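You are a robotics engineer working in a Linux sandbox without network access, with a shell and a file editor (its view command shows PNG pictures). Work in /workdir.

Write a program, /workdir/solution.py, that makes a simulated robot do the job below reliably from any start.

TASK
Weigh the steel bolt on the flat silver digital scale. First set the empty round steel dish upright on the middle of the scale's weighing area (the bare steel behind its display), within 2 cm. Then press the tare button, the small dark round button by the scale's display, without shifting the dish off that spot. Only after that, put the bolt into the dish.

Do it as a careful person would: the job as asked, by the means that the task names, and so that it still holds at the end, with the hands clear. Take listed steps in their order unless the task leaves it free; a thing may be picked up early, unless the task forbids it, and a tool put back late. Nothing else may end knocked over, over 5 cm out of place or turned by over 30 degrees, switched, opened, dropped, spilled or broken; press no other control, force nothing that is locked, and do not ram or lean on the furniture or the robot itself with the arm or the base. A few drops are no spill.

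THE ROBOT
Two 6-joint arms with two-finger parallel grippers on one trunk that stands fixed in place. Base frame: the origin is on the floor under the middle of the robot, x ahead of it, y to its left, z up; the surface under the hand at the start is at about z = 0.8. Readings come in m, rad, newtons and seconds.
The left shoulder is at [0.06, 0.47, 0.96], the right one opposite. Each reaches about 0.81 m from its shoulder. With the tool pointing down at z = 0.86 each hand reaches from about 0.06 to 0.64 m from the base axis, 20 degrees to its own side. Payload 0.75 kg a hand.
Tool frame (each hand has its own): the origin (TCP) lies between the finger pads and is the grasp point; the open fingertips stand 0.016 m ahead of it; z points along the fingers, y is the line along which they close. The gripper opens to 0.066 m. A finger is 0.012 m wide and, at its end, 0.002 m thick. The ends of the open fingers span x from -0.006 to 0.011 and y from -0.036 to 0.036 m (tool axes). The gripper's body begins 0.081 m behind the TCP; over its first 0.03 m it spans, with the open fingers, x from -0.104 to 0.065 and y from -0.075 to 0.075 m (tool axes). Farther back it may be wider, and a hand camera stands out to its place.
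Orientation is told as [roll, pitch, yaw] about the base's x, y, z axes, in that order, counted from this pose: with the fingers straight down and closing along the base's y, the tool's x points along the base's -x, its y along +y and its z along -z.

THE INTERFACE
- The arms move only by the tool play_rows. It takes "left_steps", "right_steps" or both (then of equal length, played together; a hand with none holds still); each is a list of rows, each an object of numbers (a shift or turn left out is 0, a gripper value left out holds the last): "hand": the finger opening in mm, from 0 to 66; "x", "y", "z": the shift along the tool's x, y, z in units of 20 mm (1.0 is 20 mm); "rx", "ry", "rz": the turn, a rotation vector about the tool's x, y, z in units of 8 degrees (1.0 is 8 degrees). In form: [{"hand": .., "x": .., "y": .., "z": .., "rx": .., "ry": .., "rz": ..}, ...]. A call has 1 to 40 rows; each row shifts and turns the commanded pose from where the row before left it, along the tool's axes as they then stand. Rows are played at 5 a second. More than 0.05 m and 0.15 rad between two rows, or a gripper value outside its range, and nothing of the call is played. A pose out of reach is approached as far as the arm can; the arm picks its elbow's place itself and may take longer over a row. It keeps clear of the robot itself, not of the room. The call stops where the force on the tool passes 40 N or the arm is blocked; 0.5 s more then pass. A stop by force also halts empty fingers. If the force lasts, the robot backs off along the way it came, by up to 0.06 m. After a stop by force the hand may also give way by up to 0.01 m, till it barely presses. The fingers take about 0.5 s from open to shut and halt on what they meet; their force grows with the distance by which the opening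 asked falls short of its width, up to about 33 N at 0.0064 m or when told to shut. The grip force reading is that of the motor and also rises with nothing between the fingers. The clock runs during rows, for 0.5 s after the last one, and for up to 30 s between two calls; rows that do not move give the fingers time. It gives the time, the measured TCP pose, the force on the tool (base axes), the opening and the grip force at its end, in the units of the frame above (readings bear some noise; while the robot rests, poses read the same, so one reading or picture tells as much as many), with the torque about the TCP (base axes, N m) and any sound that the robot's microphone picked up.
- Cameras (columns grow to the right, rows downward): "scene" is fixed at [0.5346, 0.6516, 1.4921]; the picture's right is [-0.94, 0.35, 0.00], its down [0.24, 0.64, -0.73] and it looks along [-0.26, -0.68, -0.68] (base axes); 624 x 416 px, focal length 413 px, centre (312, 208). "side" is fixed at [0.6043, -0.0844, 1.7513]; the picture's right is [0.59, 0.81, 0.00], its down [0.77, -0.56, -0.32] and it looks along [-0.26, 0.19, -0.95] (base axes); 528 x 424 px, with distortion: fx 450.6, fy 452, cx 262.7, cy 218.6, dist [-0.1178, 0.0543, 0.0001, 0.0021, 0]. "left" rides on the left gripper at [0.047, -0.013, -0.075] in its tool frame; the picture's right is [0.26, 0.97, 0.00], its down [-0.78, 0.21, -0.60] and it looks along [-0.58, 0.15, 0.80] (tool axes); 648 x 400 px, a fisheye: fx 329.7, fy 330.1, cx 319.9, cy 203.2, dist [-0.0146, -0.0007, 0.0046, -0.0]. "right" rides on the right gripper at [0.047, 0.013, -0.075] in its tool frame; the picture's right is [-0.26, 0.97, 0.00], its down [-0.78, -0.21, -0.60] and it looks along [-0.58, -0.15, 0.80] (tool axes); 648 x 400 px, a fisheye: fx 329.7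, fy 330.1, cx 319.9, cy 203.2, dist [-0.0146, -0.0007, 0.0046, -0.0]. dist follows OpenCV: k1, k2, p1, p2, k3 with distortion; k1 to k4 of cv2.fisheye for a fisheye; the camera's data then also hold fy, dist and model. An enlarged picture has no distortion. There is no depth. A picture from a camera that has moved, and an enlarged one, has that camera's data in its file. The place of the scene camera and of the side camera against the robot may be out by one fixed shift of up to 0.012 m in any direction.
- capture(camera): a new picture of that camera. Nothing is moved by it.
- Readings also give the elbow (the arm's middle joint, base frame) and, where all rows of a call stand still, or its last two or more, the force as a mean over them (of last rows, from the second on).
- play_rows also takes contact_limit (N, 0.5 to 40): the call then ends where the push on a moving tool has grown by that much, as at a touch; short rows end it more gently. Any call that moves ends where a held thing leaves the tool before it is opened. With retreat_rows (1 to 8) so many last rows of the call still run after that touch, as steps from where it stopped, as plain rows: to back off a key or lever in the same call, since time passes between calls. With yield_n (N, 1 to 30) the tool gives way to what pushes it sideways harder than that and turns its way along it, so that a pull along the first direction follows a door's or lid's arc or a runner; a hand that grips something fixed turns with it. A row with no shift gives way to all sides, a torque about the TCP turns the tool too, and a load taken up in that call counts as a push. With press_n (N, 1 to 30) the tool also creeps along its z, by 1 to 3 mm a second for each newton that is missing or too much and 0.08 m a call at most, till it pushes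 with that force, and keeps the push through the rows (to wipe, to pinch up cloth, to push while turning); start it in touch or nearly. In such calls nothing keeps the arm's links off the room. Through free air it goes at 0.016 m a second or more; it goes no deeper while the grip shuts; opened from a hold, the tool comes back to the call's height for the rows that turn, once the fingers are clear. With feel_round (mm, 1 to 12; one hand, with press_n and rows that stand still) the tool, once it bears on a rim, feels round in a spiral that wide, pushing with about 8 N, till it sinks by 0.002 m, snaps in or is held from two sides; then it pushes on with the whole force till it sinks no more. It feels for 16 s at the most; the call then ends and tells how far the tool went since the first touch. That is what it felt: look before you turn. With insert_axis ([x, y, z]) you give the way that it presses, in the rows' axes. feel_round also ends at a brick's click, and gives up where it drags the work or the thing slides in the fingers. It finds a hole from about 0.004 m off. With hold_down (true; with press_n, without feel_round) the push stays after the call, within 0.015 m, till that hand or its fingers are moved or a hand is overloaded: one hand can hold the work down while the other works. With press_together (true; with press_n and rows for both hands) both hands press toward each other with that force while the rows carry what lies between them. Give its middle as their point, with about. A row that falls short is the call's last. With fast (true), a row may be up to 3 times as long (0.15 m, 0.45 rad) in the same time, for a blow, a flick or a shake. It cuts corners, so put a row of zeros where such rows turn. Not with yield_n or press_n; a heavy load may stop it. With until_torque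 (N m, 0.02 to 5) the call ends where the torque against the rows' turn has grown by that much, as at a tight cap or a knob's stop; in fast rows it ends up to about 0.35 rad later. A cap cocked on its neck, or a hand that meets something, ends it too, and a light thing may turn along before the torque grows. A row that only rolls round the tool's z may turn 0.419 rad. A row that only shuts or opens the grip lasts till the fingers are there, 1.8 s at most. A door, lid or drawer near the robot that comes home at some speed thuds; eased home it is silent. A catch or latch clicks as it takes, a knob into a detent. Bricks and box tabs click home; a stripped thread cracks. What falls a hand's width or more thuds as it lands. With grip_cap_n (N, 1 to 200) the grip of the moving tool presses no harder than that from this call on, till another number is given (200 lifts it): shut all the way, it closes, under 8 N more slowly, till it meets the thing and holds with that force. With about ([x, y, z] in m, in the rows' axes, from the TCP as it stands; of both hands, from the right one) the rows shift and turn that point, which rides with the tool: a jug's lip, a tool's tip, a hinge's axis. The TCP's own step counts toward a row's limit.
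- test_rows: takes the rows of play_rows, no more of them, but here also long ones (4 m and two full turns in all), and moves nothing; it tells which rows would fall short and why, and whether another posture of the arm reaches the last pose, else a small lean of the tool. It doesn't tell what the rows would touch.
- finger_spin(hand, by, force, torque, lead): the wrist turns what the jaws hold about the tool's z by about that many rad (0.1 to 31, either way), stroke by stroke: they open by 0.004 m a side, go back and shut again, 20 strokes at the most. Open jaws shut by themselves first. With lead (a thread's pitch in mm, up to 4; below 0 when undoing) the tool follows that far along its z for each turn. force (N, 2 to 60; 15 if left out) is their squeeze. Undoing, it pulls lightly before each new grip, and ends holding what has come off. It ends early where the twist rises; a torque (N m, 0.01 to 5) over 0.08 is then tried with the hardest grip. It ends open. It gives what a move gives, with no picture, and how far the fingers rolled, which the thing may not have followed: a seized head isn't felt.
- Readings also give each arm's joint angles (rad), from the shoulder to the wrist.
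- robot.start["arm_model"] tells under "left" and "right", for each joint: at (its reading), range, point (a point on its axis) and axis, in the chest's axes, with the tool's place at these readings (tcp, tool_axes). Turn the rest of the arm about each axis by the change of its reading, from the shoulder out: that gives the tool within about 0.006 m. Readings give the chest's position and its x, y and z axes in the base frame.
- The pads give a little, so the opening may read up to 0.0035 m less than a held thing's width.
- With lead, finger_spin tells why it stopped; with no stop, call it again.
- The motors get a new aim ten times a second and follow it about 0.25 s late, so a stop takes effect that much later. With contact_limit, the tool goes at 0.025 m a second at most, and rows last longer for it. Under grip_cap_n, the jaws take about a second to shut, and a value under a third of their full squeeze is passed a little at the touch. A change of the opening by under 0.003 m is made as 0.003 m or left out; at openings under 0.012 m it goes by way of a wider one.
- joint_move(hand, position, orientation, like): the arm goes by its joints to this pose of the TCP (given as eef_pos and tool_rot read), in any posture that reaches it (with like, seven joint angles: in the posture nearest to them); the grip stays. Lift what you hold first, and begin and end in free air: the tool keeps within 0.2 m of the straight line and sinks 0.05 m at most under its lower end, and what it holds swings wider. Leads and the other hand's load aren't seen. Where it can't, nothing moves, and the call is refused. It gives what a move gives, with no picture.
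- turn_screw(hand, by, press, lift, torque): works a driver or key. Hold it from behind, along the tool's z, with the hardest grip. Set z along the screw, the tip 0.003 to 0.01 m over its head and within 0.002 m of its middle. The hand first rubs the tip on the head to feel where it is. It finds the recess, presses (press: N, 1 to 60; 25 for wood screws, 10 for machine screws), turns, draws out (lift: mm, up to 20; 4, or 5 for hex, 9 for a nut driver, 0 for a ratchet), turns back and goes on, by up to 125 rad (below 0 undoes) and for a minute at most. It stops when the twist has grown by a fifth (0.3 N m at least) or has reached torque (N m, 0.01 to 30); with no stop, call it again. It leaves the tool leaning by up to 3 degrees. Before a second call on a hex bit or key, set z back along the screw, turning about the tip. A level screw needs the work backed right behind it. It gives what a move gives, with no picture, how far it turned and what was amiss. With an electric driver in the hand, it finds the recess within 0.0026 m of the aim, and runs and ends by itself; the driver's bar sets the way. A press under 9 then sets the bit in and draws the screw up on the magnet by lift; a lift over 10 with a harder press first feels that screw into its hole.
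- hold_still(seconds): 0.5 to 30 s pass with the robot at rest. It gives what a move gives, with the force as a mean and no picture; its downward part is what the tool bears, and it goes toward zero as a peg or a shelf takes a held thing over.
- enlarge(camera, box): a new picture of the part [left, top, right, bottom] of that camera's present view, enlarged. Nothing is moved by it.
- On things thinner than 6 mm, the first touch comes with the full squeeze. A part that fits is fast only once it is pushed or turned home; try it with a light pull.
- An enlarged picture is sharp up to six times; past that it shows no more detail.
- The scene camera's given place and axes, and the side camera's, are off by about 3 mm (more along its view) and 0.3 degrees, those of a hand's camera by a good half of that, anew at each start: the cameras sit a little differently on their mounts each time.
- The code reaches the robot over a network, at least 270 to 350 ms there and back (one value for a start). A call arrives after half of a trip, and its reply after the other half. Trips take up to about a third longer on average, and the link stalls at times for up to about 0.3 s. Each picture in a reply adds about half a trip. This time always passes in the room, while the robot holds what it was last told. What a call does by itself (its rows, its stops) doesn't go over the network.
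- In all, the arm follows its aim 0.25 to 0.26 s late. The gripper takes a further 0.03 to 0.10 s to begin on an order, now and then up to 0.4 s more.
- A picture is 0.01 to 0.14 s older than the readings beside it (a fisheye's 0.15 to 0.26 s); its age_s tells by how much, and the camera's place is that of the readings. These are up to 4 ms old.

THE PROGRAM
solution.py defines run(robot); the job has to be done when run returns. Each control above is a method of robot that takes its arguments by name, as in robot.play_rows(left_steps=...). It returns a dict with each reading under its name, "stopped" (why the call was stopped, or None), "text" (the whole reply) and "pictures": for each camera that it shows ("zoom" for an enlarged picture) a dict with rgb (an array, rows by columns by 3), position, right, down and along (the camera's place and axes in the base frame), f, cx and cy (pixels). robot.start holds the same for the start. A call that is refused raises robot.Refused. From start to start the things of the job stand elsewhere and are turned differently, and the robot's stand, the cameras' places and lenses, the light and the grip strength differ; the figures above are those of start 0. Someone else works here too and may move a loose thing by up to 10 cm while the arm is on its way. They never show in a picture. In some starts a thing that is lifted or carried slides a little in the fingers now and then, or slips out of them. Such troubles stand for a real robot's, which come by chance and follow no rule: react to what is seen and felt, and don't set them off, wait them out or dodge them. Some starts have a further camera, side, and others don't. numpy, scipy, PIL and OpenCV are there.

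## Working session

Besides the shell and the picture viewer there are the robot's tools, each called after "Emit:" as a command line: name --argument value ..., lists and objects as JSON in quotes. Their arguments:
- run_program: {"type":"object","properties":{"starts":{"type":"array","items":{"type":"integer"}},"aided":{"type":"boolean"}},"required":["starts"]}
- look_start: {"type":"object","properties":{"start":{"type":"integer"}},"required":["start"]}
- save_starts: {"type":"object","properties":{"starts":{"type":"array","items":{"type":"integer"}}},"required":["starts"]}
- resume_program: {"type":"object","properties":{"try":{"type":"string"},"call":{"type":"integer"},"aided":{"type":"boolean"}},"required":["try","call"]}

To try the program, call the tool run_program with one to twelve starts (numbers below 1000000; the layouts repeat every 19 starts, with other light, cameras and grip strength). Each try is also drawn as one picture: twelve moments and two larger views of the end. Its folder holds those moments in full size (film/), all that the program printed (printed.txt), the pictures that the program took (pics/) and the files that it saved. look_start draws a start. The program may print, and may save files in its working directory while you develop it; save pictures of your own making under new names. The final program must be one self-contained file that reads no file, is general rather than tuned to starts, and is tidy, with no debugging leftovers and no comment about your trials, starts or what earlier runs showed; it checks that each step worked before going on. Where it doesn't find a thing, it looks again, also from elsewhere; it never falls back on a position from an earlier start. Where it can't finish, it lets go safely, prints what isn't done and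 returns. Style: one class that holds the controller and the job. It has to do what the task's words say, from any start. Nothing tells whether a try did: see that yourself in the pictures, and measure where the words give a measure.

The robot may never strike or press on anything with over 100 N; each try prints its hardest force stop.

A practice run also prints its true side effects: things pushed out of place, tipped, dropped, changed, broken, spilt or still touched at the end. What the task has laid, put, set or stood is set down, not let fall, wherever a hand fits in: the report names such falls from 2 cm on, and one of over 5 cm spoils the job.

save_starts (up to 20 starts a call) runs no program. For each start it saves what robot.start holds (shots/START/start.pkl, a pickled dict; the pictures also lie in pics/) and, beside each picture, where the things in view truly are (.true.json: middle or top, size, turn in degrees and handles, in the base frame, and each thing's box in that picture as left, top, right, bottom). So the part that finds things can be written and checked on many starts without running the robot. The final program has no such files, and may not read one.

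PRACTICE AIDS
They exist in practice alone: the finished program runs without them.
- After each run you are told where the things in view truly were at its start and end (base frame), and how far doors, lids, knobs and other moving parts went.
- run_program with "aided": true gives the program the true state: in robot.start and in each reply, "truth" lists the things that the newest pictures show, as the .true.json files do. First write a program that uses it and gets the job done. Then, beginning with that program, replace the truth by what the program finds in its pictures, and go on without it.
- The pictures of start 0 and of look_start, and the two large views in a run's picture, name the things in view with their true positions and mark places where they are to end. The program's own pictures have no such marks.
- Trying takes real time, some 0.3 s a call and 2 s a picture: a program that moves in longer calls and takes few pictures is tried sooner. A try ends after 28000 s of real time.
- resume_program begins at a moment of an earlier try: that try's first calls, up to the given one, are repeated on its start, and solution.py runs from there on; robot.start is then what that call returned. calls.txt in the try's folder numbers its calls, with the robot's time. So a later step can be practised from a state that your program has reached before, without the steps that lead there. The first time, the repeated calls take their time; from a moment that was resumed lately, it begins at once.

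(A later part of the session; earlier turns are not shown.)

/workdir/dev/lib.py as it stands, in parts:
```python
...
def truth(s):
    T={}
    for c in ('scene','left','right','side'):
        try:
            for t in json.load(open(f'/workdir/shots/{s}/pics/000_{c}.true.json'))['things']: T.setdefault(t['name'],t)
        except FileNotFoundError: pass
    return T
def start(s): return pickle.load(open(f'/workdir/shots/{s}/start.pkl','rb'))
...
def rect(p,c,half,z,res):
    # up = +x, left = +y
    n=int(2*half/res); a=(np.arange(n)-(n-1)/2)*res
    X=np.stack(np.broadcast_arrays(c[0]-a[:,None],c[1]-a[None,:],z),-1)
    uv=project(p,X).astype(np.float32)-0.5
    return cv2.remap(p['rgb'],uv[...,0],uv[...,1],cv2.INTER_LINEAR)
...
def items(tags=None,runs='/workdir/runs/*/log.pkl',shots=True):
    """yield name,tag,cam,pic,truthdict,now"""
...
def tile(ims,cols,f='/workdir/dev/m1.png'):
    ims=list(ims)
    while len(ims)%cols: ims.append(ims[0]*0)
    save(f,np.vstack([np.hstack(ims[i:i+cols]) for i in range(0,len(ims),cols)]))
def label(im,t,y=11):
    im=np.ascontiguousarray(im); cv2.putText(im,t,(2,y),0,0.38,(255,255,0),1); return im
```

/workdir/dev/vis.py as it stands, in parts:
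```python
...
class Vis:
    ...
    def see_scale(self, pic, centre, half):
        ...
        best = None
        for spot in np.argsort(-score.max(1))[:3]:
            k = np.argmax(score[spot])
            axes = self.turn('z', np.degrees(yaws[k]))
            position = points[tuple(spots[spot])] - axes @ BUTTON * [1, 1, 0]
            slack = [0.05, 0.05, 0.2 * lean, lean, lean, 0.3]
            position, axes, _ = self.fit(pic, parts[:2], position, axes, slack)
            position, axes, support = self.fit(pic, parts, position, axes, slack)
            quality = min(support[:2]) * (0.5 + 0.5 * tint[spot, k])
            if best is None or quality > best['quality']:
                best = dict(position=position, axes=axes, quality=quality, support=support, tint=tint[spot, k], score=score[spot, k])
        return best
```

```bash
cd /workdir && cat dev/exp2.py && cat dev/lib.py && cat dev/t4.py && ls dev runs && nproc
```

```text
def run(robot):
    s=Base(robot); s.tr=robot.start
    def P(name,key='centre'):
        t=s.T(name)
        if t is None:
            s.pic('scene','find'); t=s.T(name)
        if t is None:
            s.pic('side','find'); t=s.T(name)
        return np.array(t[key])
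    def zoom(cam,X,r,tag):
        p=robot.start['pictures'][cam]
        c=(X-p['position'])@np.array([p['right'],p['down'],p['along']]).T
        u,v=p['f']*c[0]/c[2]+p['cx'],p['f']*c[1]/c[2]+p['cy']; w=p['f']*r/c[2]; H,W=p['rgb'].shape[:2]
        try: s.pic(cam,tag,[max(0,u-w),max(0,v-w*.7),min(W,u+w),min(H,v+w*.7)])
        except robot.Refused as e: print(e)
    def st(n):
        t=s.T(n); print('   ',n,t and (t['centre'],t.get('tilt'),t.get('now')))
    dish=P('steel parts dish'); pan=P('parts scale pan','top'); btn=P('parts scale tare button')+[0,0,0.002]
    s.move('left',[0.24,0.40,1.06],DOWN,tag='park',rest=3)
    s.move('right',[0.24,-0.36,1.06],DOWN,tag='park',rest=3)
    s.pic('scene','parked'); s.pic('side','parked'); zoom('scene',np.array([0.24,0.40,1.09]),0.12,'fingers') if False else None
    zoom('scene',pan-[0.02,0,0],0.2,'z_scale'); zoom('scene',dish,0.16,'z_dish'); zoom('scene',pan+[-0.02,0.22,-0.01],0.22,'z_bolt')
    roll=[14,20,25][int(abs(dish[0])*1000)%3]; tau=20 if pan[0]>0.4 else 0; print('roll',roll,tau); R=rot('x',roll)@rot('y',-tau)@DOWN
    for att in range(3):
        dish=P('steel parts dish')
        g=np.array([dish[0],dish[1]-0.070,dish[2]+0.013])
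        s.move('right',g-R[:,2]*0.13+R[:,0]*0.04+[0,0.04,0],R,hand=45,tag='pre',rest=1); s.pic('right','dish_pre')
        for k in range(3):
            s.move('right',g-R[:,2]*0.048,R,tag='pre2',rest=3); s.pic('right','dish_pre2')
            d2=P('steel parts dish')
            if np.linalg.norm(d2-dish)<0.005: break
            dish=d2; g=np.array([dish[0],dish[1]-0.070,dish[2]+0.013]); print('moved')
        s.move('right',g-[0,0,0.003],R,step=0.01,tag='down',rest=2); st('steel parts dish')
        s.grip('right',0); s.pic('right','dish_grip'); st('steel parts dish')
        s.move('right',g+[0,0,0.062],R,step=0.01,tag='lift'); s.pic('right','dish_lift'); st('steel parts dish')
        q=np.array([pan[0],pan[1]-0.07,0.852])
        s.move('right',q+[0,0,0.036],R,step=0.02,tag='carry',rest=2); s.pic('right','dish_over');  st('steel parts dish')
        if s.now['right_opening']>0.001 and s.T('steel parts dish') and np.linalg.norm(np.array(s.T('steel parts dish')['centre'])[:2]-pan[:2])<0.03: break
    for dz in (0.005,-0.003,-0.011):
        s.move('right',q+[0,0,dz],R,step=0.005,tag='lower',rest=1)
    s.pic('right','held'); st('steel parts dish')
    s.grip('right',35)
    s.move('right',q-R[:,2]*0.07,R,step=0.015,tag='up',rest=3); s.pic('right','dish_up'); st('steel parts dish')
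    R=rot('z',28)@rot('y',-8)@DOWN
    s.move('right',btn+[-0.03,-0.015,0.16],R,hand=66,tag='btn',rest=3); s.pic('right','check')
    s.pic('right','checkz',[190,10,470,290])
    s.move('right',btn+[0,0,0.08],R,hand=0,tag='btn',rest=3); s.pic('right','btn_hi')
    s.move('right',btn+[0,0,0.035],R,tag='btn',rest=3); s.pic('right','btn_lo')
    s.move('right',btn+[0,0,-0.003],R,step=0.005,tag='press',rest=2);
    s.move('right',btn+[0,0,0.08],R,tag='btn',rest=4); s.pic('right','btn_after')
    s.move('right',[0.24,-0.36,1.06],DOWN,hand=66,tag='park')
    for att in range(3):
        bolt=P('bolt'); b=s.T('bolt')
        yaw=(b['yaw']+90+20)%180-90-20
        R=rot('z',yaw)@DOWN
        s.move('left',bolt+[-0.05,0,0.17],DOWN,hand=66,tag='bolt',rest=3); s.pic('left','bolt_far')
        g=np.array([bolt[0],bolt[1],bolt[2]+0.010])
        s.move('left',g+[0,0,0.09],R,hand=40,tag='bolt',rest=3); s.pic('left','bolt_hi'); s.pic('left','bolt_hiz',[220,0,420,200]); zoom('scene',g+[0,0,0.12],0.14,'fingers')
        for k in range(3):
            s.move('left',g+[0,0,0.03],R,tag='bolt',rest=3); s.pic('left','bolt_lo')
            b2=P('bolt')
            if np.linalg.norm(b2-bolt)<0.005: break
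            bolt=b2; b=s.T('bolt'); g=bolt+[0,0,0.01]; R=rot('z',(b['yaw']+90+20)%180-90-20)@DOWN; print('moved')
        for dz in (-0.005,-0.011,-0.017):
            s.move('left',g+[0,0,dz],R,step=0.005,tag='down',rest=1)
        s.move('left',g+[0,0,-0.006],R,step=0.005,tag='ease')
        s.grip('left',0); s.pic('left','bolt_grip'); st('bolt')
        s.move('left',g+[0,0,0.085],R,step=0.015,tag='lift',rest=3)
        if s.now['left_opening']<0.003: s.pic('left','bolt_lost'); continue
        q=pan+[0,0,0.014+0.019]
        s.move('left',q+[0,0,0.053],R,step=0.02,tag='carry',rest=2); s.pic('left','bolt_over'); st('bolt')
        if s.now['left_opening']>0.003: break
    for dz in (0.0,-0.006,-0.012,-0.018):
        s.move('left',q+[0,0,dz],R,step=0.005,tag='down',rest=1)
    
    s.grip('left',30)
    s.move('left',q+[0,0,0.1],R,step=0.015,tag='up',rest=3); s.pic('left','end_over')
    s.move('left',btn+[-0.03,0.055,0.16],DOWN,hand=66,tag='look',rest=3); s.pic('left','end_check')
    s.move('left',[0.24,0.40,1.06],DOWN,tag='park'); zoom('scene',pan-[0.02,0,0],0.2,'z_end')
    s.dump(); print('\n'*60)
import numpy as np, cv2, json, pickle
def load_pic(path):
    p=json.load(open(path+'.json'))
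    p={k:(np.array(v) if isinstance(v,list) else v) for k,v in p.items()}
    p['rgb']=cv2.cvtColor(cv2.imread(path+'.png'),cv2.COLOR_BGR2RGB)
    return p
def truth(s):
    T={}
    for c in ('scene','left','right','side'):
        try:
            for t in json.load(open(f'/workdir/shots/{s}/pics/000_{c}.true.json'))['things']: T.setdefault(t['name'],t)
        except FileNotFoundError: pass
    return T
def start(s): return pickle.load(open(f'/workdir/shots/{s}/start.pkl','rb'))
def project(p,X):
    X=np.asarray(X,float)
    R=np.array([p['right'],p['down'],p['along']])
    c=(X-p['position'])@R.T
    m=p.get('model')
    if m=='fisheye':
        r=np.hypot(c[...,0],c[...,1])+1e-12; th=np.arctan2(r,c[...,2]); k=p['dist']
        d=th*(1+k[0]*th**2+k[1]*th**4+k[2]*th**6+k[3]*th**8)/r
        x,y=c[...,0]*d,c[...,1]*d
    else:
        x,y=c[...,0]/c[...,2],c[...,1]/c[...,2]
        if m=='radial':
            k1,k2,p1,p2,k3=p['dist']; r2=x*x+y*y; g=1+k1*r2+k2*r2**2+k3*r2**3
            x,y=x*g+2*p1*x*y+p2*(r2+2*x*x),y*g+p1*(r2+2*y*y)+2*p2*x*y
    return np.stack([p['f']*x+p['cx'],p.get('fy',p['f'])*y+p['cy']],-1)
def rect(p,c,half,z,res):
    # up = +x, left = +y
    n=int(2*half/res); a=(np.arange(n)-(n-1)/2)*res
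    X=np.stack(np.broadcast_arrays(c[0]-a[:,None],c[1]-a[None,:],z),-1)
    uv=project(p,X).astype(np.float32)-0.5
    return cv2.remap(p['rgb'],uv[...,0],uv[...,1],cv2.INTER_LINEAR)
def save(f,im): cv2.imwrite(f,cv2.cvtColor(im,cv2.COLOR_RGB2BGR) if im.ndim==3 else im)
def grid(im,step):
    im=im.copy(); n=im.shape[0]
    for k in range(-20,21):
        v=int(round((n-1)/2+k*step))
        if 0<=v<n:
            im[v,::4]=(255,0,0) if k else (0,255,0); im[::4,v]=(255,0,0) if k else (0,255,0)
    return im
import glob
def items(tags=None,runs='/workdir/runs/*/log.pkl',shots=True):
    """yield name,tag,cam,pic,truthdict,now"""
    if shots:
        for s in sorted(int(p.split('/')[-1]) for p in glob.glob('/workdir/shots/*')):
            d=start(s); T=truth(s)
            for c,p in d['pictures'].items():
                if tags is None or c in tags: yield f's{s}',c,c,p,T,d
    for f in sorted(glob.glob(runs)):
        T={}
        for e in pickle.load(open(f,'rb')):
            T=dict(T); T.update({t['name']:t for t in e['truth'] or []})
            if tags is None or e['tag'] in tags: yield f.split('/')[-2].replace('_start','_'),e['tag'],e['cam'],e['pic'],T,e['now']
def tile(ims,cols,f='/workdir/dev/m1.png'):
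    ims=list(ims)
    while len(ims)%cols: ims.append(ims[0]*0)
    save(f,np.vstack([np.hstack(ims[i:i+cols]) for i in range(0,len(ims),cols)]))
def label(im,t,y=11):
    im=np.ascontiguousarray(im); cv2.putText(im,t,(2,y),0,0.38,(255,255,0),1); return im
from lib import *
from vis import *
import sys,time
V=Vis()
for n,tag,cam,p,T,now in items(sys.argv[1].split(','),shots=len(sys.argv)>2):
    p['moving']=cam in('left','right')
    if 'parts scale' not in T: continue
    c=np.array(T['parts scale']['centre']); t=time.time()
    r=V.see_scale(p,(0.42,0.0),(0.28,0.4)) if not p['moving'] else V.see_scale(p,c-[0.08,0,0],0.16)
    if r is None: print(n,tag,None); continue
    Rt=V.turn('z',T['parts scale']['yaw']+90)
    e=r['position']+r['axes']@BUTTON-(np.array([c[0],c[1],.818])+Rt@BUTTON)
    w=Rotation.from_matrix(Rt@r['axes'].T).as_rotvec(degrees=True)
    ex=''
    if p['moving']:
        Rtool=Rotation.from_euler('xyz',now[cam+'_tool_rot']).as_matrix()@np.diag([-1,1,-1.])
        tcp=np.array(now[cam+'_eef_pos']); tt=Rt@r['axes'].T@(tcp-r['position'])+[c[0],c[1],.818]
        ex=f'tool{np.round(Rtool.T@w,1)} tcp{np.round((tt-tcp)*1e3)}'
    print(n,tag,f"q={r['quality']:.2f} sc={r['score']:.2f}",np.round(r['support'],1),'e',np.round(e*1e3),'w',np.round(w,1),ex)
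dev:
base.py
cat.py
exp1.py
exp2.py
lib.py
m1.png
m2.png
m3.png
mont.py
showlog.py
summ.py
t1.py
t2.py
t3.py
t4.py
vis.py

runs:
002_start0
003_start0
004_start9
005_start1
005_start13
005_start16
005_start18
005_start5
005_start8
2
```

```bash
cd /workdir/dev && python3 - <<'E'
s=open('vis.py').read()
s=s.replace("""            quality = min(support[:2]) * (0.5 + 0.5 * tint[spot, k])
""","""            quality = min(support[:2]) * score[spot, k]
""")
open('vis.py','w').write(s)
E
time python3 t4.py scene,side,parked 1; python3 t4.py check,btn_hi,btn_lo,btn_after,end_check
```

```text
s0 scene q=0.79 sc=1.24 [0.7 0.6 0.7] e [-1.  6. -0.] w [ 0.   0.  -0.2] 
s0 side q=0.43 sc=0.79 [0.6 0.5 0.7] e [-3.  7. -0.] w [-0.   0.  -0.2] 
s1 scene q=1.08 sc=1.93 [0.6 0.7 0.7] e [ -6. -10.  -1.] w [-0.1  0.1 -0.3] 
s1 side q=0.09 sc=0.26 [0.8 0.3 0.2] e [ 288. -297.   -0.] w [ 0.  -0.  95.4] 
s2 scene q=0.11 sc=0.25 [0.7 0.4 0.2] e [335. 252.   0.] w [  -0.    -0.  -176.1] 
s2 side q=1.12 sc=1.68 [0.7 0.7 0.6] e [-1.  5. -0.] w [-0.   0.  -0.2] 
s3 scene q=0.55 sc=1.27 [0.7 0.4 0.8] e [  8. -12.  -0.] w [-0.1 -0.  -0.1] 
s3 side q=1.31 sc=2.03 [0.6 0.8 0.8] e [ 9. -6. -0.] w [-0.  0. -0.] 
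s4 scene q=0.30 sc=0.52 [0.7 0.6 0.3] e [323. 240.   0.] w [ -0.   -0.  177.8] 
s4 side q=0.64 sc=1.21 [0.5 0.6 0.5] e [-1. -6. -0.] w [-0.   0.  -0.3] 
s5 scene q=1.06 sc=1.95 [0.5 0.8 0.7] e [ 5.  6. -0.] w [0.  0.  0.3] 
s5 side q=0.98 sc=1.56 [0.6 0.7 0.6] e [-11.   3.  -0.] w [-0.   0.   0.2] 
s6 scene q=0.99 sc=1.70 [0.6 0.6 0.5] e [ 4. -5. -1.] w [-0.1  0.1  0.1] 
s6 side q=1.03 sc=1.80 [0.6 0.7 0.6] e [-1. -5. -0.] w [-0.  -0.1 -0.2] 
s7 scene q=0.96 sc=1.95 [0.5 0.6 0.7] e [ 5.  2. -0.] w [-0.   0.  -0.3] 
s7 side q=0.07 sc=0.20 [0.6 0.4 0.3] e [ 6.  0. -0.] w [-0.   0.  -5.6] 
s8 scene q=0.13 sc=0.25 [0.6 0.5 0.2] e [324. 233.   0.] w [ -0.    0.  170.1] 
s8 side q=0.05 sc=0.20 [0.6 0.2 0.5] e [ 4. -8. -0.] w [-0.   0.   0.1] 
s9 scene q=0.11 sc=0.29 [0.4 0.5 0.1] e [245. 205.   0.] w [ 0.  -0.  -3.2] 
s9 side q=0.51 sc=0.93 [0.6 0.6 0.6] e [-6. -8. -0.] w [ 0.  0. -0.] 
s10 scene q=0.98 sc=1.79 [0.6 0.6 0.7] e [-6.  1.  0.] w [-0.1 -0.1 -0. ] 
s10 side q=0.10 sc=0.49 [0.4 0.2 0.1] e [258. 444.  -0.] w [  0.    0.  -39.8] 
s11 scene q=0.54 sc=1.33 [0.8 0.4 0.5] e [2. 3. 1.] w [-0.3 -0.1 -0.2] 
s11 side q=0.59 sc=1.11 [0.6 0.5 0.5] e [ 8.  4. -0.] w [0.  0.  0.3] 
s12 scene q=0.71 sc=1.98 [0.4 0.6 0.5] e [-2.  1. -1.] w [-0.1  0.1 -0.2] 
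s12 side q=1.02 sc=1.70 [0.6 0.6 0.6] e [-5. -3.  0.] w [-0.  -0.  -0.1] 
s13 scene q=0.14 sc=0.23 [0.6 0.6 0.3] e [353. -11.   0.] w [ -0.    0.  178.8] 
s13 side q=0.08 sc=0.19 [0.6 0.4 0.1] e [ 364. -314.   -0.] w [  -0.     0.  -110.6] 
s14 scene q=0.71 sc=1.34 [0.7 0.5 0.7] e [4. 1. 0.] w [-0.2 -0.1 -0.1] 
s14 side q=0.38 sc=0.75 [0.6 0.5 0.5] e [ 5.  1. -0.] w [0.  0.  0.3] 
s15 scene q=0.85 sc=1.90 [0.4 0.8 0.6] e [ 1. -6.  1.] w [-0.  -0.2  0.2] 
s15 side q=0.10 sc=0.37 [0.5 0.3 0.1] e [317. 386.   0.] w [-0.  -0.   2.6] 
s16 scene q=1.06 sc=1.75 [0.6 0.6 0.7] e [ 8. -1. -0.] w [-0.   0.  -0.4] 
s16 side q=0.82 sc=1.53 [0.5 0.6 0.6] e [ 2.  2. -0.] w [-0. -0.  0.] 
s17 scene q=0.99 sc=1.50 [0.7 0.7 0.6] e [14. -0. -0.] w [0. 0. 0.] 
s17 side q=0.09 sc=0.18 [0.7 0.5 0.5] e [ 8.  3. -0.] w [-0.  -0.   0.2] 
s18 scene q=0.40 sc=1.13 [0.7 0.4 0.7] e [4. 5. 0.] w [-0.   0.1 -0.3] 
s18 side q=0.24 sc=0.64 [0.6 0.4 0.7] e [4. 6. 0.] w [-0.  -0.  -0.1] 
s19 scene q=0.81 sc=1.45 [0.6 0.7 0.7] e [2. 7. 0.] w [-0.  -0.  -0.4] 
s19 side q=1.15 sc=1.83 [0.6 0.6 0.7] e [ 1.  7. -0.] w [0.  0.  0.2] 
004_9 parked q=0.12 sc=0.28 [0.4 0.5 0.1] e [244. 205.   0.] w [-0.   0.  -2.1] 
004_9 parked q=0.23 sc=0.63 [0.6 0.4 0.6] e [-6. -9. -0.] w [ 0.   0.  -0.2] 
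004_9 parked q=0.27 sc=0.38 [0.7 0.7 0.5] e [-27. -21.  17.] w [2.9 0.2 2.6] tool[-2.9  0.2 -2.6] tcp[11.  4.  2.]
004_9 parked q=0.26 sc=0.62 [0.7 0.4 0.2] e [ 0. -8.  4.] w [-1.4  0.6 -1.1] tool[1.4 0.6 1.1] tcp[-6. 17.  7.]
005_13 parked q=0.12 sc=0.26 [0.7 0.4 0.3] e [218.  76.  -0.] w [-0.   0.  66.7] 
005_13 parked q=0.09 sc=0.19 [0.5 0.4 0.1] e [ 364. -314.   -0.] w [  -0.     0.  -110.5] 
005_18 parked q=0.40 sc=1.18 [0.7 0.3 0.7] e [4. 5. 0.] w [ 0.   0.1 -0.3] 
005_18 parked q=0.24 sc=0.69 [0.6 0.3 0.7] e [ 4.  6. -0.] w [-0.  -0.  -0.2] 
005_8 parked q=0.14 sc=0.29 [0.5 0.5 0.2] e [336. 233.   0.] w [   0.    -0.  -174.1] 
005_8 parked q=0.33 sc=0.90 [0.7 0.4 0.5] e [ 4. -8. -1.] w [-0.   0.   0.2] 
003_0 btn_hi q=0.89 sc=1.16 [0.8 0.8 0.6] e [ 4.  3. -1.] w [ 0.4  1.5 -2.6] tool[-0.5  1.1  2.7] tcp[-2. -3.  1.]
003_0 btn_lo q=0.58 sc=0.79 [0.7 0.8 0.6] e [ 1.  3. -1.] w [ 0.9  1.5 -2.2] tool[-1.   0.9  2.5] tcp[-0. -4.  1.]
003_0 btn_after q=0.54 sc=0.88 [0.6 0.8 0.6] e [ 2.  3. -1.] w [ 0.6  1.4 -2.5] tool[-0.8  1.   2.7] tcp[-1. -4.  1.]
004_9 check q=0.83 sc=1.13 [0.8 0.7 0.5] e [ 5. 10.  0.] w [-1.7 -0.4 -1.2] tool[1.9 0.4 0.9] tcp[-7. -4.  0.]
004_9 btn_hi q=0.87 sc=1.04 [0.9 0.8 0.5] e [1. 9. 0.] w [-0.9  0.8 -0.6] tool[0.5 1.1 0.6] tcp[-0. -7.  0.]
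004_9 btn_lo q=0.57 sc=0.83 [0.7 0.8 0.6] e [-0.  8. -0.] w [-0.6  1.5 -1.2] tool[-0.   1.6  1.2] tcp[ 1. -8.  0.]
004_9 btn_after q=0.80 sc=1.18 [0.7 0.9 0.5] e [-0.  8.  2.] w [ 0.1  1.1 -0.7] tool[-0.5  0.9  0.8] tcp[ 1. -8. -2.]
004_9 end_check q=0.90 sc=1.19 [0.8 0.8 0.6] e [-10.  -1.  -4.] w [ 0.6 -0.   2. ] tool[-0.6 -0.  -2. ] tcp[ 8. -1.  5.]
005_1 check q=0.88 sc=1.19 [0.7 0.8 0.6] e [-6. -1. -6.] w [-2.2  0.4  6.2] tool[ 1.1  1.2 -6.4] tcp[8. 5. 7.]
005_1 btn_hi q=0.84 sc=1.19 [0.7 0.9 0.6] e [-4.  0. -4.] w [-1.6 -0.7  6.8] tool[ 0.8  0.1 -7. ] tcp[3. 3. 4.]
005_1 btn_lo q=0.06 sc=0.12 [0.5 0.5 0.4] e [40.  2.  3.] w [  0.   -0.9 -34.4] tool[ 5.5 -0.9 34. ] tcp[-34.  21.  -4.]
005_1 btn_after q=0.52 sc=0.64 [0.8 0.8 0.6] e [-3. -1. -2.] w [-0.9 -0.6  7.7] tool[ 0.2 -0.3 -7.8] tcp[3. 2. 2.]
005_1 end_check q=0.89 sc=1.22 [0.8 0.7 0.6] e [-10. -11.   2.] w [ 1.9  0.3 -0.4] tool[-1.9  0.3  0.4] tcp[11.  7.  1.]
005_13 check q=1.00 sc=1.24 [0.8 0.8 0.6] e [-11.  -4.  -1.] w [-1.  -0.2 -1.1] tool[1.1 0.3 1. ] tcp[10.  7.  2.]
005_13 btn_hi q=0.90 sc=1.21 [0.7 0.9 0.6] e [-6. -5.  0.] w [-0.2 -0.2 -0.6] tool[ 0.4 -0.1  0.6] tcp[ 6.  5. -0.]
005_13 btn_lo q=0.70 sc=0.90 [0.8 0.8 0.5] e [-4. -5.  2.] w [ 0.3 -0.9  0.4] tool[ 0.1 -0.9 -0.4] tcp[ 3.  5. -2.]
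005_13 btn_after q=0.77 sc=1.04 [0.7 0.8 0.6] e [-5. -4.  1.] w [-0.3 -0.7 -0.4] tool[ 0.7 -0.4  0.4] tcp[ 4.  4. -1.]
005_13 end_check q=1.04 sc=1.42 [0.8 0.7 0.6] e [ 8. 15. -4.] w [-2.5  0.2 -4.5] tool[2.5 0.1 4.5] tcp[-4. -5.  3.]
005_16 check q=0.74 sc=1.07 [0.7 0.7 0.6] e [-3. 12.  4.] w [-2.   0.  -1.6] tool[2.  0.9 1.3] tcp[ 3. -5. -3.]
005_16 btn_hi q=0.89 sc=1.04 [0.9 0.9 0.6] e [-6.  8.  4.] w [-1.8  0.6 -1.3] tool[1.4 1.4 1.1] tcp[ 6. -6. -3.]
005_16 btn_lo q=0.48 sc=0.71 [0.7 0.9 0.6] e [-8.  7.  4.] w [-1.5  0.4 -1.3] tool[1.3 1.  1.1] tcp[ 8. -6. -4.]
005_16 btn_after q=0.12 sc=0.23 [0.6 0.5 0.5] e [ 9. 20.  2.] w [ 0.4 -0.2 -5.9] tool[ 0.4 -0.1  5.9] tcp[-11. -20.  -2.]
005_16 end_check q=1.11 sc=1.49 [0.8 0.7 0.5] e [-5. -7. -0.] w [ 3.2  0.2 -2.7] tool[-3.2  0.1  2.6] tcp[ 8. -2.  3.]
005_18 check q=0.89 sc=1.30 [0.8 0.7 0.6] e [ 4.  3. -4.] w [-0.9 -0.3 -2.5] tool[1.3 0.2 2.4] tcp[-5.  1.  4.]
005_18 btn_hi q=0.92 sc=1.15 [0.8 0.8 0.6] e [ 3.  1. -4.] w [-0.3  1.1 -2.2] tool[0.1 1.1 2.3] tcp[-1. -0.  4.]
005_18 btn_lo q=0.08 sc=0.26 [0.3 0.3 0.1] e [-20. 113.   1.] w [  1.6   0.4 166.1] tool[ -27.1   -0.4 -163.9] tcp[  5. 109.  -2.]
005_18 btn_after q=0.04 sc=0.12 [0.4 0.4 0.1] e [-10.  59.  18.] w [   3.     2.2 -176.6] tool[ 18.2   7.1 175.6] tcp[-15.  62. -17.]
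005_18 end_check q=0.94 sc=1.27 [0.8 0.7 0.5] e [ -3. -10.  -0.] w [-1.1 -0.9  0.3] tool[ 1.1 -0.9 -0.4] tcp[-0. 13. -1.]
005_5 check q=0.68 sc=1.03 [0.7 0.7 0.6] e [ 4.  7. -2.] w [-0.4  0.5 -1.5] tool[0.2 0.6 1.4] tcp[-3. -5.  3.]
005_5 btn_hi q=0.82 sc=1.12 [0.7 0.9 0.5] e [ 2.  6. -3.] w [-0.6  1.3 -1.5] tool[0.1 1.4 1.5] tcp[-1. -5.  3.]
005_5 btn_lo q=0.63 sc=0.97 [0.6 0.9 0.5] e [ 0.  5. -2.] w [ 0.1  1.4 -1.1] tool[-0.5  1.2  1.2] tcp[ 1. -5.  2.]
005_5 btn_after q=0.79 sc=1.07 [0.7 0.8 0.5] e [ 1.  5. -3.] w [-0.4  1.5 -1.4] tool[-0.2  1.5  1.4] tcp[ 0. -5.  3.]
005_5 end_check q=0.68 sc=1.06 [0.6 0.7 0.5] e [-1.  6. -9.] w [-1.9 -0.5  0.9] tool[ 1.9 -0.5 -0.9] tcp[-4. -2.  1.]
005_8 check q=0.97 sc=1.26 [0.8 0.8 0.5] e [-1. -6. -3.] w [-0.7  2.1 -0. ] tool[-0.4  2.2  0.1] tcp[8. 8. 4.]
005_8 btn_hi q=0.82 sc=1.03 [0.8 0.9 0.6] e [-1. -5. -1.] w [-0.2  0.1  0.4] tool[ 0.1  0.2 -0.4] tcp[1. 5. 1.]
005_8 btn_lo q=0.56 sc=0.80 [0.7 0.8 0.6] e [-0. -5. -1.] w [0.5 0.4 0.7] tool[-0.7  0.1 -0.6] tcp[0. 4. 1.]
005_8 btn_after q=0.06 sc=0.13 [0.5 0.4 0.1] e [-10.  53.  22.] w [ -4.2  -2.6 173.4] tool[ -14.5   -4.8 -172.8] tcp[ -3.  62. -20.]
005_8 end_check q=0.98 sc=1.29 [0.8 0.8 0.5] e [-4.  1. -1.] w [-0.7  1.8 -1.6] tool[0.7 1.8 1.7] tcp[11.  2.  1.]
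real	0m6.296s
user	0m5.873s
sys	0m0.599s
```

```bash
cd /workdir/dev && python3 - <<'E'
from lib import *
for n,tag,cam,p,T,now in items(['parked'],shots=False):
    print(n,cam,p['rgb'].shape,np.round(p['position'],2),round(p['f']))
for s in range(20):
    d=start(s); print(s,{c:(np.round(p['position'],2).tolist(),round(p['f']),p['rgb'].shape[:2]) for c,p in d['pictures'].items() if c in('scene','side')})
print(json.dumps(truth(0)['steel parts dish'])); print(json.dumps(truth(0)['bolt']))
E
```

```text
004_9 scene (416, 624, 3) [0.85 0.56 1.42] 445
004_9 side (424, 528, 3) [ 0.68 -0.03  1.79] 461
004_9 left (400, 648, 3) [0.2  0.39 1.13] 330
004_9 right (400, 648, 3) [ 0.19 -0.35  1.13] 330
005_1 scene (416, 624, 3) [0.83 0.26 1.55] 458
005_1 side (424, 528, 3) [0.55 0.08 2.12] 515
005_13 scene (416, 624, 3) [-0.3  -0.54  1.44] 572
005_13 side (424, 528, 3) [ 0.43 -0.08  2.17] 515
005_16 scene (416, 624, 3) [0.49 0.49 1.59] 479
005_16 side (424, 528, 3) [ 0.43 -0.31  2.15] 515
005_18 scene (416, 624, 3) [-0.2   0.37  1.71] 489
005_18 side (424, 528, 3) [ 0.43 -0.15  1.81] 378
005_5 scene (416, 624, 3) [ 0.9  -0.34  1.61] 490
005_5 side (424, 528, 3) [0.46 0.01 1.84] 395
005_8 scene (416, 624, 3) [ 0.64 -0.41  1.63] 404
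005_8 side (424, 528, 3) [0.52 0.18 1.8 ] 457
0 {'scene': ([0.53, 0.65, 1.49], 413, (416, 624)), 'side': ([0.6, -0.08, 1.75], 451, (424, 528))}
1 {'scene': ([0.83, 0.26, 1.55], 458, (416, 624)), 'side': ([0.55, 0.08, 2.12], 515, (424, 528))}
2 {'scene': ([0.57, -0.48, 1.49], 476, (416, 624)), 'side': ([0.38, 0.19, 1.76], 376, (424, 528))}
3 {'scene': ([0.44, -0.73, 1.4], 490, (416, 624)), 'side': ([0.01, 0.14, 1.79], 515, (424, 528))}
4 {'scene': ([0.74, -0.55, 1.43], 473, (416, 624)), 'side': ([0.24, 0.08, 2.19], 515, (424, 528))}
5 {'scene': ([0.9, -0.34, 1.61], 490, (416, 624)), 'side': ([0.46, 0.01, 1.84], 395, (424, 528))}
6 {'scene': ([0.74, 0.21, 1.55], 512, (416, 624)), 'side': ([0.19, 0.01, 1.72], 451, (424, 528))}
7 {'scene': ([0.87, -0.05, 1.62], 572, (416, 624)), 'side': ([0.25, 0.11, 1.8], 386, (424, 528))}
8 {'scene': ([0.64, -0.41, 1.63], 404, (416, 624)), 'side': ([0.52, 0.18, 1.8], 457, (424, 528))}
9 {'scene': ([0.85, 0.56, 1.42], 445, (416, 624)), 'side': ([0.68, -0.03, 1.79], 461, (424, 528))}
10 {'scene': ([0.74, -0.29, 1.63], 484, (416, 624)), 'side': ([0.53, 0.0, 2.12], 515, (424, 528))}
11 {'scene': ([0.76, -0.6, 1.41], 482, (416, 624)), 'side': ([0.63, -0.06, 1.75], 469, (424, 528))}
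12 {'scene': ([0.83, 0.22, 1.54], 572, (416, 624)), 'side': ([0.29, -0.15, 1.8], 515, (424, 528))}
13 {'scene': ([-0.3, -0.54, 1.44], 572, (416, 624)), 'side': ([0.43, -0.08, 2.17], 515, (424, 528))}
14 {'scene': ([0.69, -0.58, 1.42], 465, (416, 624)), 'side': ([0.5, 0.05, 1.83], 451, (424, 528))}
15 {'scene': ([0.68, -0.35, 1.52], 530, (416, 624)), 'side': ([0.48, 0.05, 2.1], 515, (424, 528))}
16 {'scene': ([0.49, 0.49, 1.59], 479, (416, 624)), 'side': ([0.43, -0.31, 2.15], 515, (424, 528))}
17 {'scene': ([0.73, 0.37, 1.64], 425, (416, 624)), 'side': ([0.11, 0.21, 1.77], 455, (424, 528))}
18 {'scene': ([-0.2, 0.37, 1.71], 489, (416, 624)), 'side': ([0.43, -0.15, 1.81], 378, (424, 528))}
19 {'scene': ([0.71, 0.52, 1.53], 418, (416, 624)), 'side': ([0.47, -0.18, 1.77], 439, (424, 528))}
{"name": "steel parts dish", "centre": [0.395, -0.187, 0.821], "size": [0.15, 0.146, 0.042], "yaw": -95.0, "tilt": 0, "foot_top_z": [0.8, 0.842], "box": [218, 154, 278, 197]}
{"name": "bolt", "centre": [0.489, 0.315, 0.809], "size": [0.058, 0.02, 0.017], "yaw": 70.0, "tilt": 0, "foot_top_z": [0.8, 0.817], "box": [265, 352, 276, 388]}
```

```bash
cd /workdir/dev && python3 - <<'E'
from lib import *
ims=[]
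for s,c in [(2,'scene'),(4,'scene'),(8,'scene'),(9,'scene'),(13,'scene'),(13,'side'),(1,'side'),(10,'side'),(15,'side')]:
    p=start(s)['pictures'][c]; T=truth(s); cc=T['parts scale']['centre']
    ims.append(label(rect(p,[cc[0],cc[1]],0.2,0.818,0.001),f'{s} {c}'))
tile(ims,3)
E
```

```text
(no output)
```

View /workdir/dev/m1.png

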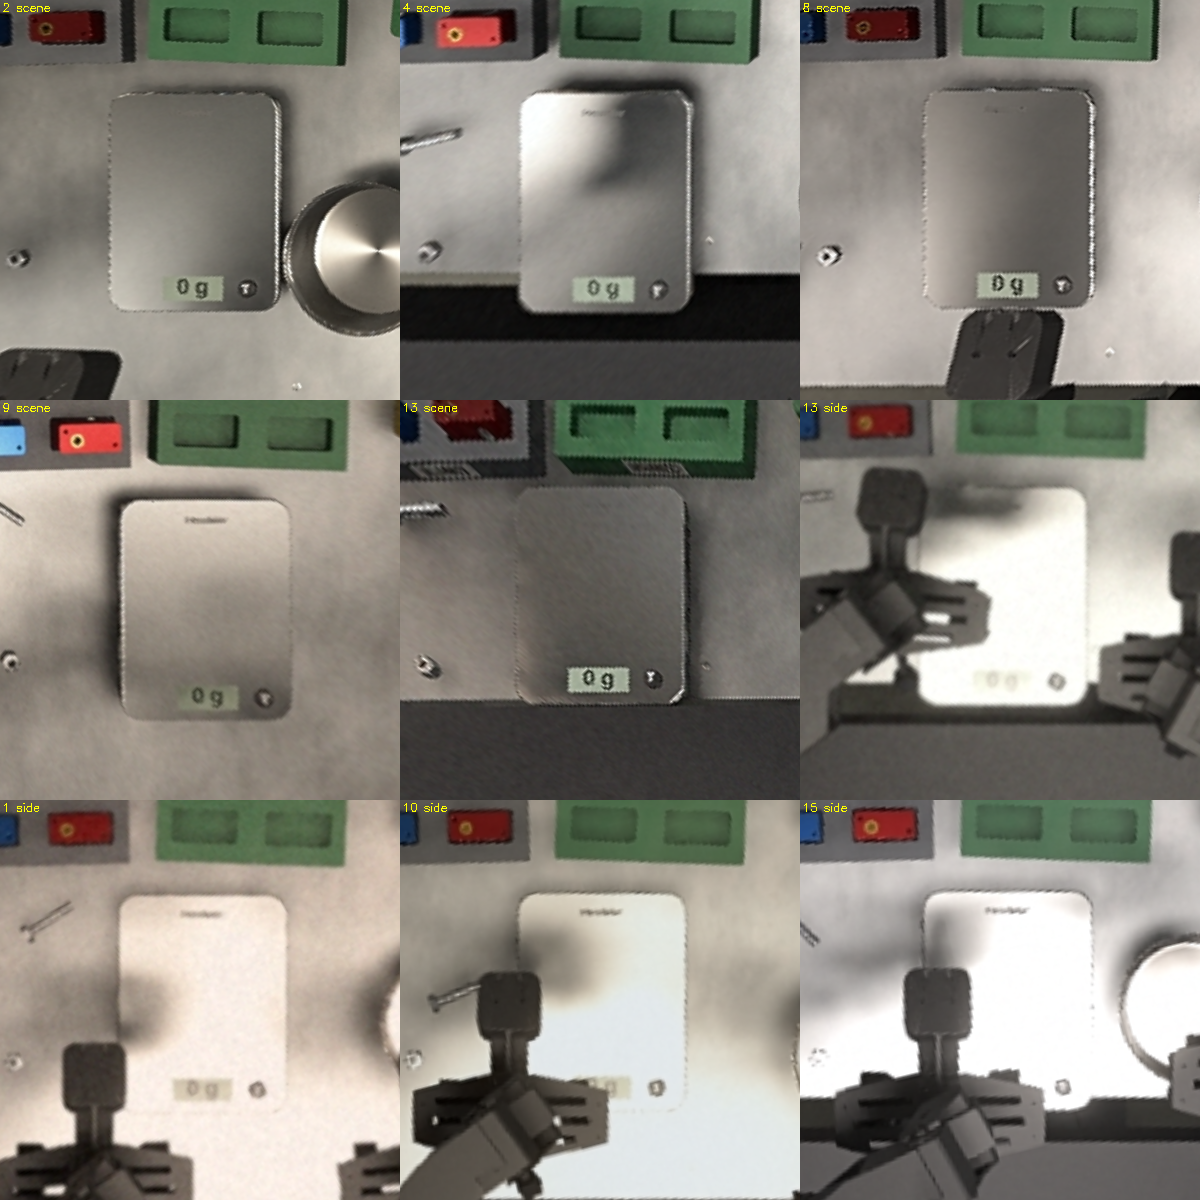

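```bash
cd /workdir/dev && python3 - <<'E'
from lib import *
T=truth(0); c=np.array(T['parts scale']['centre'])
for k,t in T.items(): print(k,np.round(np.array(t.get('centre',t.get('top')))-[c[0],c[1],0],3),t.get('size'),t.get('yaw'),t.get('foot_top_z'))
for s in range(19):
    T=truth(s); c=np.array(T['parts scale']['centre'])
    print(s,c[:2],'dish',np.round(np.array(T['steel parts dish']['centre'])-c,3)[:2],'bolt',np.round(np.array(T['bolt']['centre'])-c,3)[:2],T['bolt']['yaw'])
for j in start(0)['arm_model']['right']['joints'] if 'joints' in start(0)['arm_model']['right'] else [start(0)['arm_model']['right']]: print(j)
E
grep -h "moved" -B2 -A2 ../runs/005_*/printed.txt | cut -c1-110 | head -40
```

```text
steel parts dish [-0.055 -0.287  0.821] [0.15, 0.146, 0.042] -95.0 [0.8, 0.842]
parts scale pan [0.018 0.    0.818] [0.146, 0.14] -90.0 None
parts scale tare button [-0.086 -0.055  0.819] None None None
bolt [0.039 0.215 0.809] [0.058, 0.02, 0.017] 70.0 [0.8, 0.817]
screw dish [-0.055 -0.287  0.814] [0.094, 0.094] -95.0 None
parts scale [0.    0.    0.809] [0.17, 0.22, 0.018] -90.0 [0.8, 0.818]
nut [-0.06   0.19   0.804] [0.019, 0.016, 0.008] -90.0 [0.8, 0.808]
valve housing [0.175 0.122 0.819] [0.06, 0.028, 0.022] -89.0 [0.808, 0.83]
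part tray [ 0.212 -0.05   0.808] [0.19, 0.144, 0.016] -92.0 [0.8, 0.816]
dust plug [0.248 0.009 0.835] [0.015, 0.015, 0.021] -92.0 [0.824, 0.845]
cell lamp switch [0.145 0.332 0.867] None None None
0 [0.45 0.1 ] dish [-0.055 -0.287] bolt [0.039 0.215] 70.0
1 [0.438 0.05 ] dish [-0.018 -0.25 ] bolt [0.083 0.155] -57.0
2 [0.44 0.05] dish [-0.05  -0.182] bolt [0.018 0.254] -80.0
3 [0.303 0.05 ] dish [ 0.029 -0.295] bolt [0.038 0.16 ] -64.0
4 [0.299 0.   ] dish [ 0.022 -0.282] bolt [0.055 0.187] -79.0
5 [0.514 0.   ] dish [-0.06  -0.282] bolt [0.069 0.262] 105.0
6 [0.434 0.05 ] dish [-0.061 -0.188] bolt [-0.105  0.131] -51.0
7 [0.457 0.05 ] dish [ 0.002 -0.291] bolt [-0.007  0.176] 14.0
8 [0.409 0.1  ] dish [ 0.001 -0.277] bolt [-0.074  0.235] -26.0
9 [0.461 0.1  ] dish [ 0.006 -0.334] bolt [0.097 0.202] -125.0
10 [0.416 0.   ] dish [-0.052 -0.262] bolt [0.006 0.146] -69.0
11 [0.418 0.05 ] dish [-0.002 -0.329] bolt [0.085 0.17 ] -167.0
12 [0.464 0.   ] dish [-0.02  -0.245] bolt [-0.107  0.132] 61.0
13 [0.303 0.1  ] dish [-0.012 -0.329] bolt [0.098 0.201] -84.0
14 [0.396 0.1  ] dish [ 0.021 -0.314] bolt [0.072 0.26 ] 133.0
15 [0.314 0.   ] dish [-0.006 -0.182] bolt [0.075 0.212] -136.0
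16 [0.422 0.05 ] dish [ 0.065 -0.319] bolt [0.057 0.124] -6.0
17 [0.47 0.05] dish [-0.03 -0.24] bolt [0.057 0.251] 150.0
18 [0.302 0.1  ] dish [ 0.02 -0.27] bolt [-0.054  0.278] -43.0
{'at': [1.04109, 0.14312, 0.0, 1.33134, 0.00017, 1.67953, 1.04022], 'range': [[-3.05433, 3.05433], [-1.81514, 1.22173], [0.0, 0.0], [0.03491, 3.10669], [-3.05433, 3.05433], [-1.8326, 2.19911], [-3.05433, 3.05433]], 'point': [[0.06, -0.47, -0.048], [0.06, -0.47, 0.0], [0.06, -0.47, 0.0], [0.1114, -0.3822, 0.2884], [0.212, -0.2104, 0.3077], [0.2623, -0.1245, 0.3173], [0.2616, -0.1256, 0.2126]], 'axis': [[0.0, 0.0, 1.0], [-0.8629, 0.5053, 0.0], [0.0, 0.0, 0.0], [-0.8629, 0.5053, 0.0], [0.503, 0.8589, 0.0962], [-0.8629, 0.5053, 0.0002], [-0.0065, -0.0106, -0.9999]], 'slides': [False, False, False, False, False, False, False], 'tcp': [0.2611, -0.1267, 0.1176], 'tool_axes': [[-1.0, -0.0001, 0.0057], [-0.0001, 0.9999, -0.0106], [-0.0057, -0.0106, -0.9999]]}
pre        t=10.9 p=[ 0.252  -0.29    0.9664] lag=[1.  0.4 6.3] rlag=[ 0.7 -0.6 -0.5] F=[0.7, 0.0, 8.0] op=0.0
pre2       t=13.7 p=[ 0.2914 -0.3072  0.8856] lag=[0.4 3.4 5. ] rlag=[ 0.7 -0.5  0. ] F=[0.9, 2.5, 6.9] op=0.0
moved
pre2       t=16.3 p=[ 0.3347 -0.3503  0.8818] lag=[-3.3  2.3  1.2] rlag=[ 0.5 -0.  -0.2] F=[-11.9, -2.2, -0.7]
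down       t=19.2 p=[ 0.3399 -0.3384  0.8365] lag=[1.9 2.6 5.5] rlag=[ 0.8 -0.4 -0.3] F=[3.5, -0.4, 7.5] op=0.
--
pre        t=11.8 p=[ 0.2835 -0.2449  0.9625] lag=[ 1.5 -0.4  6.3] rlag=[ 0.8 -1.  -0.1] F=[1.2, -0.3, 7.7] op
pre2       t=14.5 p=[ 0.3238 -0.2537  0.8865] lag=[1.8 2.7 7.4] rlag=[ 0.9 -0.8  0.1] F=[1.3, 1.8, 6.9] op=0.0
moved
pre2       t=17.3 p=[ 0.3136 -0.3502  0.8766] lag=[ 0.6  2.2 -2.5] rlag=[ 0.6  0.3 -0. ] F=[10.6, 2.3, -6.3] o
down       t=20.3 p=[ 0.3159 -0.3332  0.8365] lag=[2.9 2.8 5.5] rlag=[ 1.  -0.8 -0.1] F=[3.4, -0.8, 7.8] op=0.
--
pre        t=11.3 p=[ 0.3729 -0.3472  0.9417] lag=[1.  1.9 5.8] rlag=[ 0.7 -0.8  0.1] F=[0.7, 0.0, 7.2] op=0.0
pre2       t=14.0 p=[ 0.4346 -0.365   0.8779] lag=[-3.   2.4  1.5] rlag=[0.6 0.1 0.1] F=[-11.0, -0.8, 3.7] op=
moved
pre2       t=16.6 p=[ 0.4034 -0.3104  0.8705] lag=[-0.2  1.  -5.9] rlag=[ 0.  1. -0.] F=[13.1, 3.3, -5.2] op=0
down       t=19.5 p=[ 0.4184 -0.2964  0.8341] lag=[-1.6 -0.4  3.1] rlag=[ 0.5  0.  -0.1] F=[-9.5, -4.4, 5.3] o
--
pre        t=11.5 p=[ 0.3292 -0.2498  0.9401] lag=[1.3 3.  7.8] rlag=[ 0.7 -0.7 -0.4] F=[1.6, -0.6, 7.0] op=0.
pre2       t=14.1 p=[ 0.3902 -0.264   0.8792] lag=[-3.4  2.1  4.3] rlag=[0.8 0.2 0.1] F=[-10.4, -2.0, 4.0] op=
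moved
pre2       t=16.8 p=[ 0.3831 -0.3449  0.8699] lag=[-0.5  3.2 -5. ] rlag=[ 0.7  0.9 -0.1] F=[12.5, 4.6, -5.8] o
down       t=19.8 p=[ 0.3981 -0.3271  0.8346] lag=[-1.9  1.9  3.6] rlag=[ 1.1  0.1 -0.1] F=[-9.9, -5.1, 4.8] o
```

View /workdir/shots/4/pics/000_scene.png

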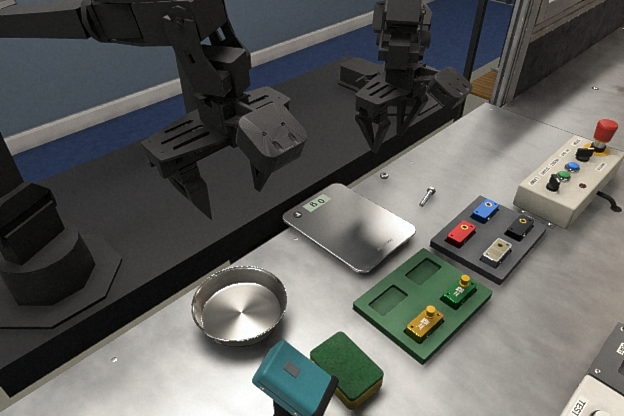

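```bash
cd /workdir/dev && python3 - <<'E'
from lib import *
ims=[]
for n,tag,cam,p,T,now in items(['dish_pre','dish_pre2','dish_grip','dish_over','check'],runs='/workdir/runs/005_start1[36]/log.pkl',shots=False):
    ims.append(label(cv2.resize(p['rgb'],None,fx=.62,fy=.62,interpolation=cv2.INTER_AREA),n+' '+tag))
tile(ims,3)
E
```

```text
(no output)
```

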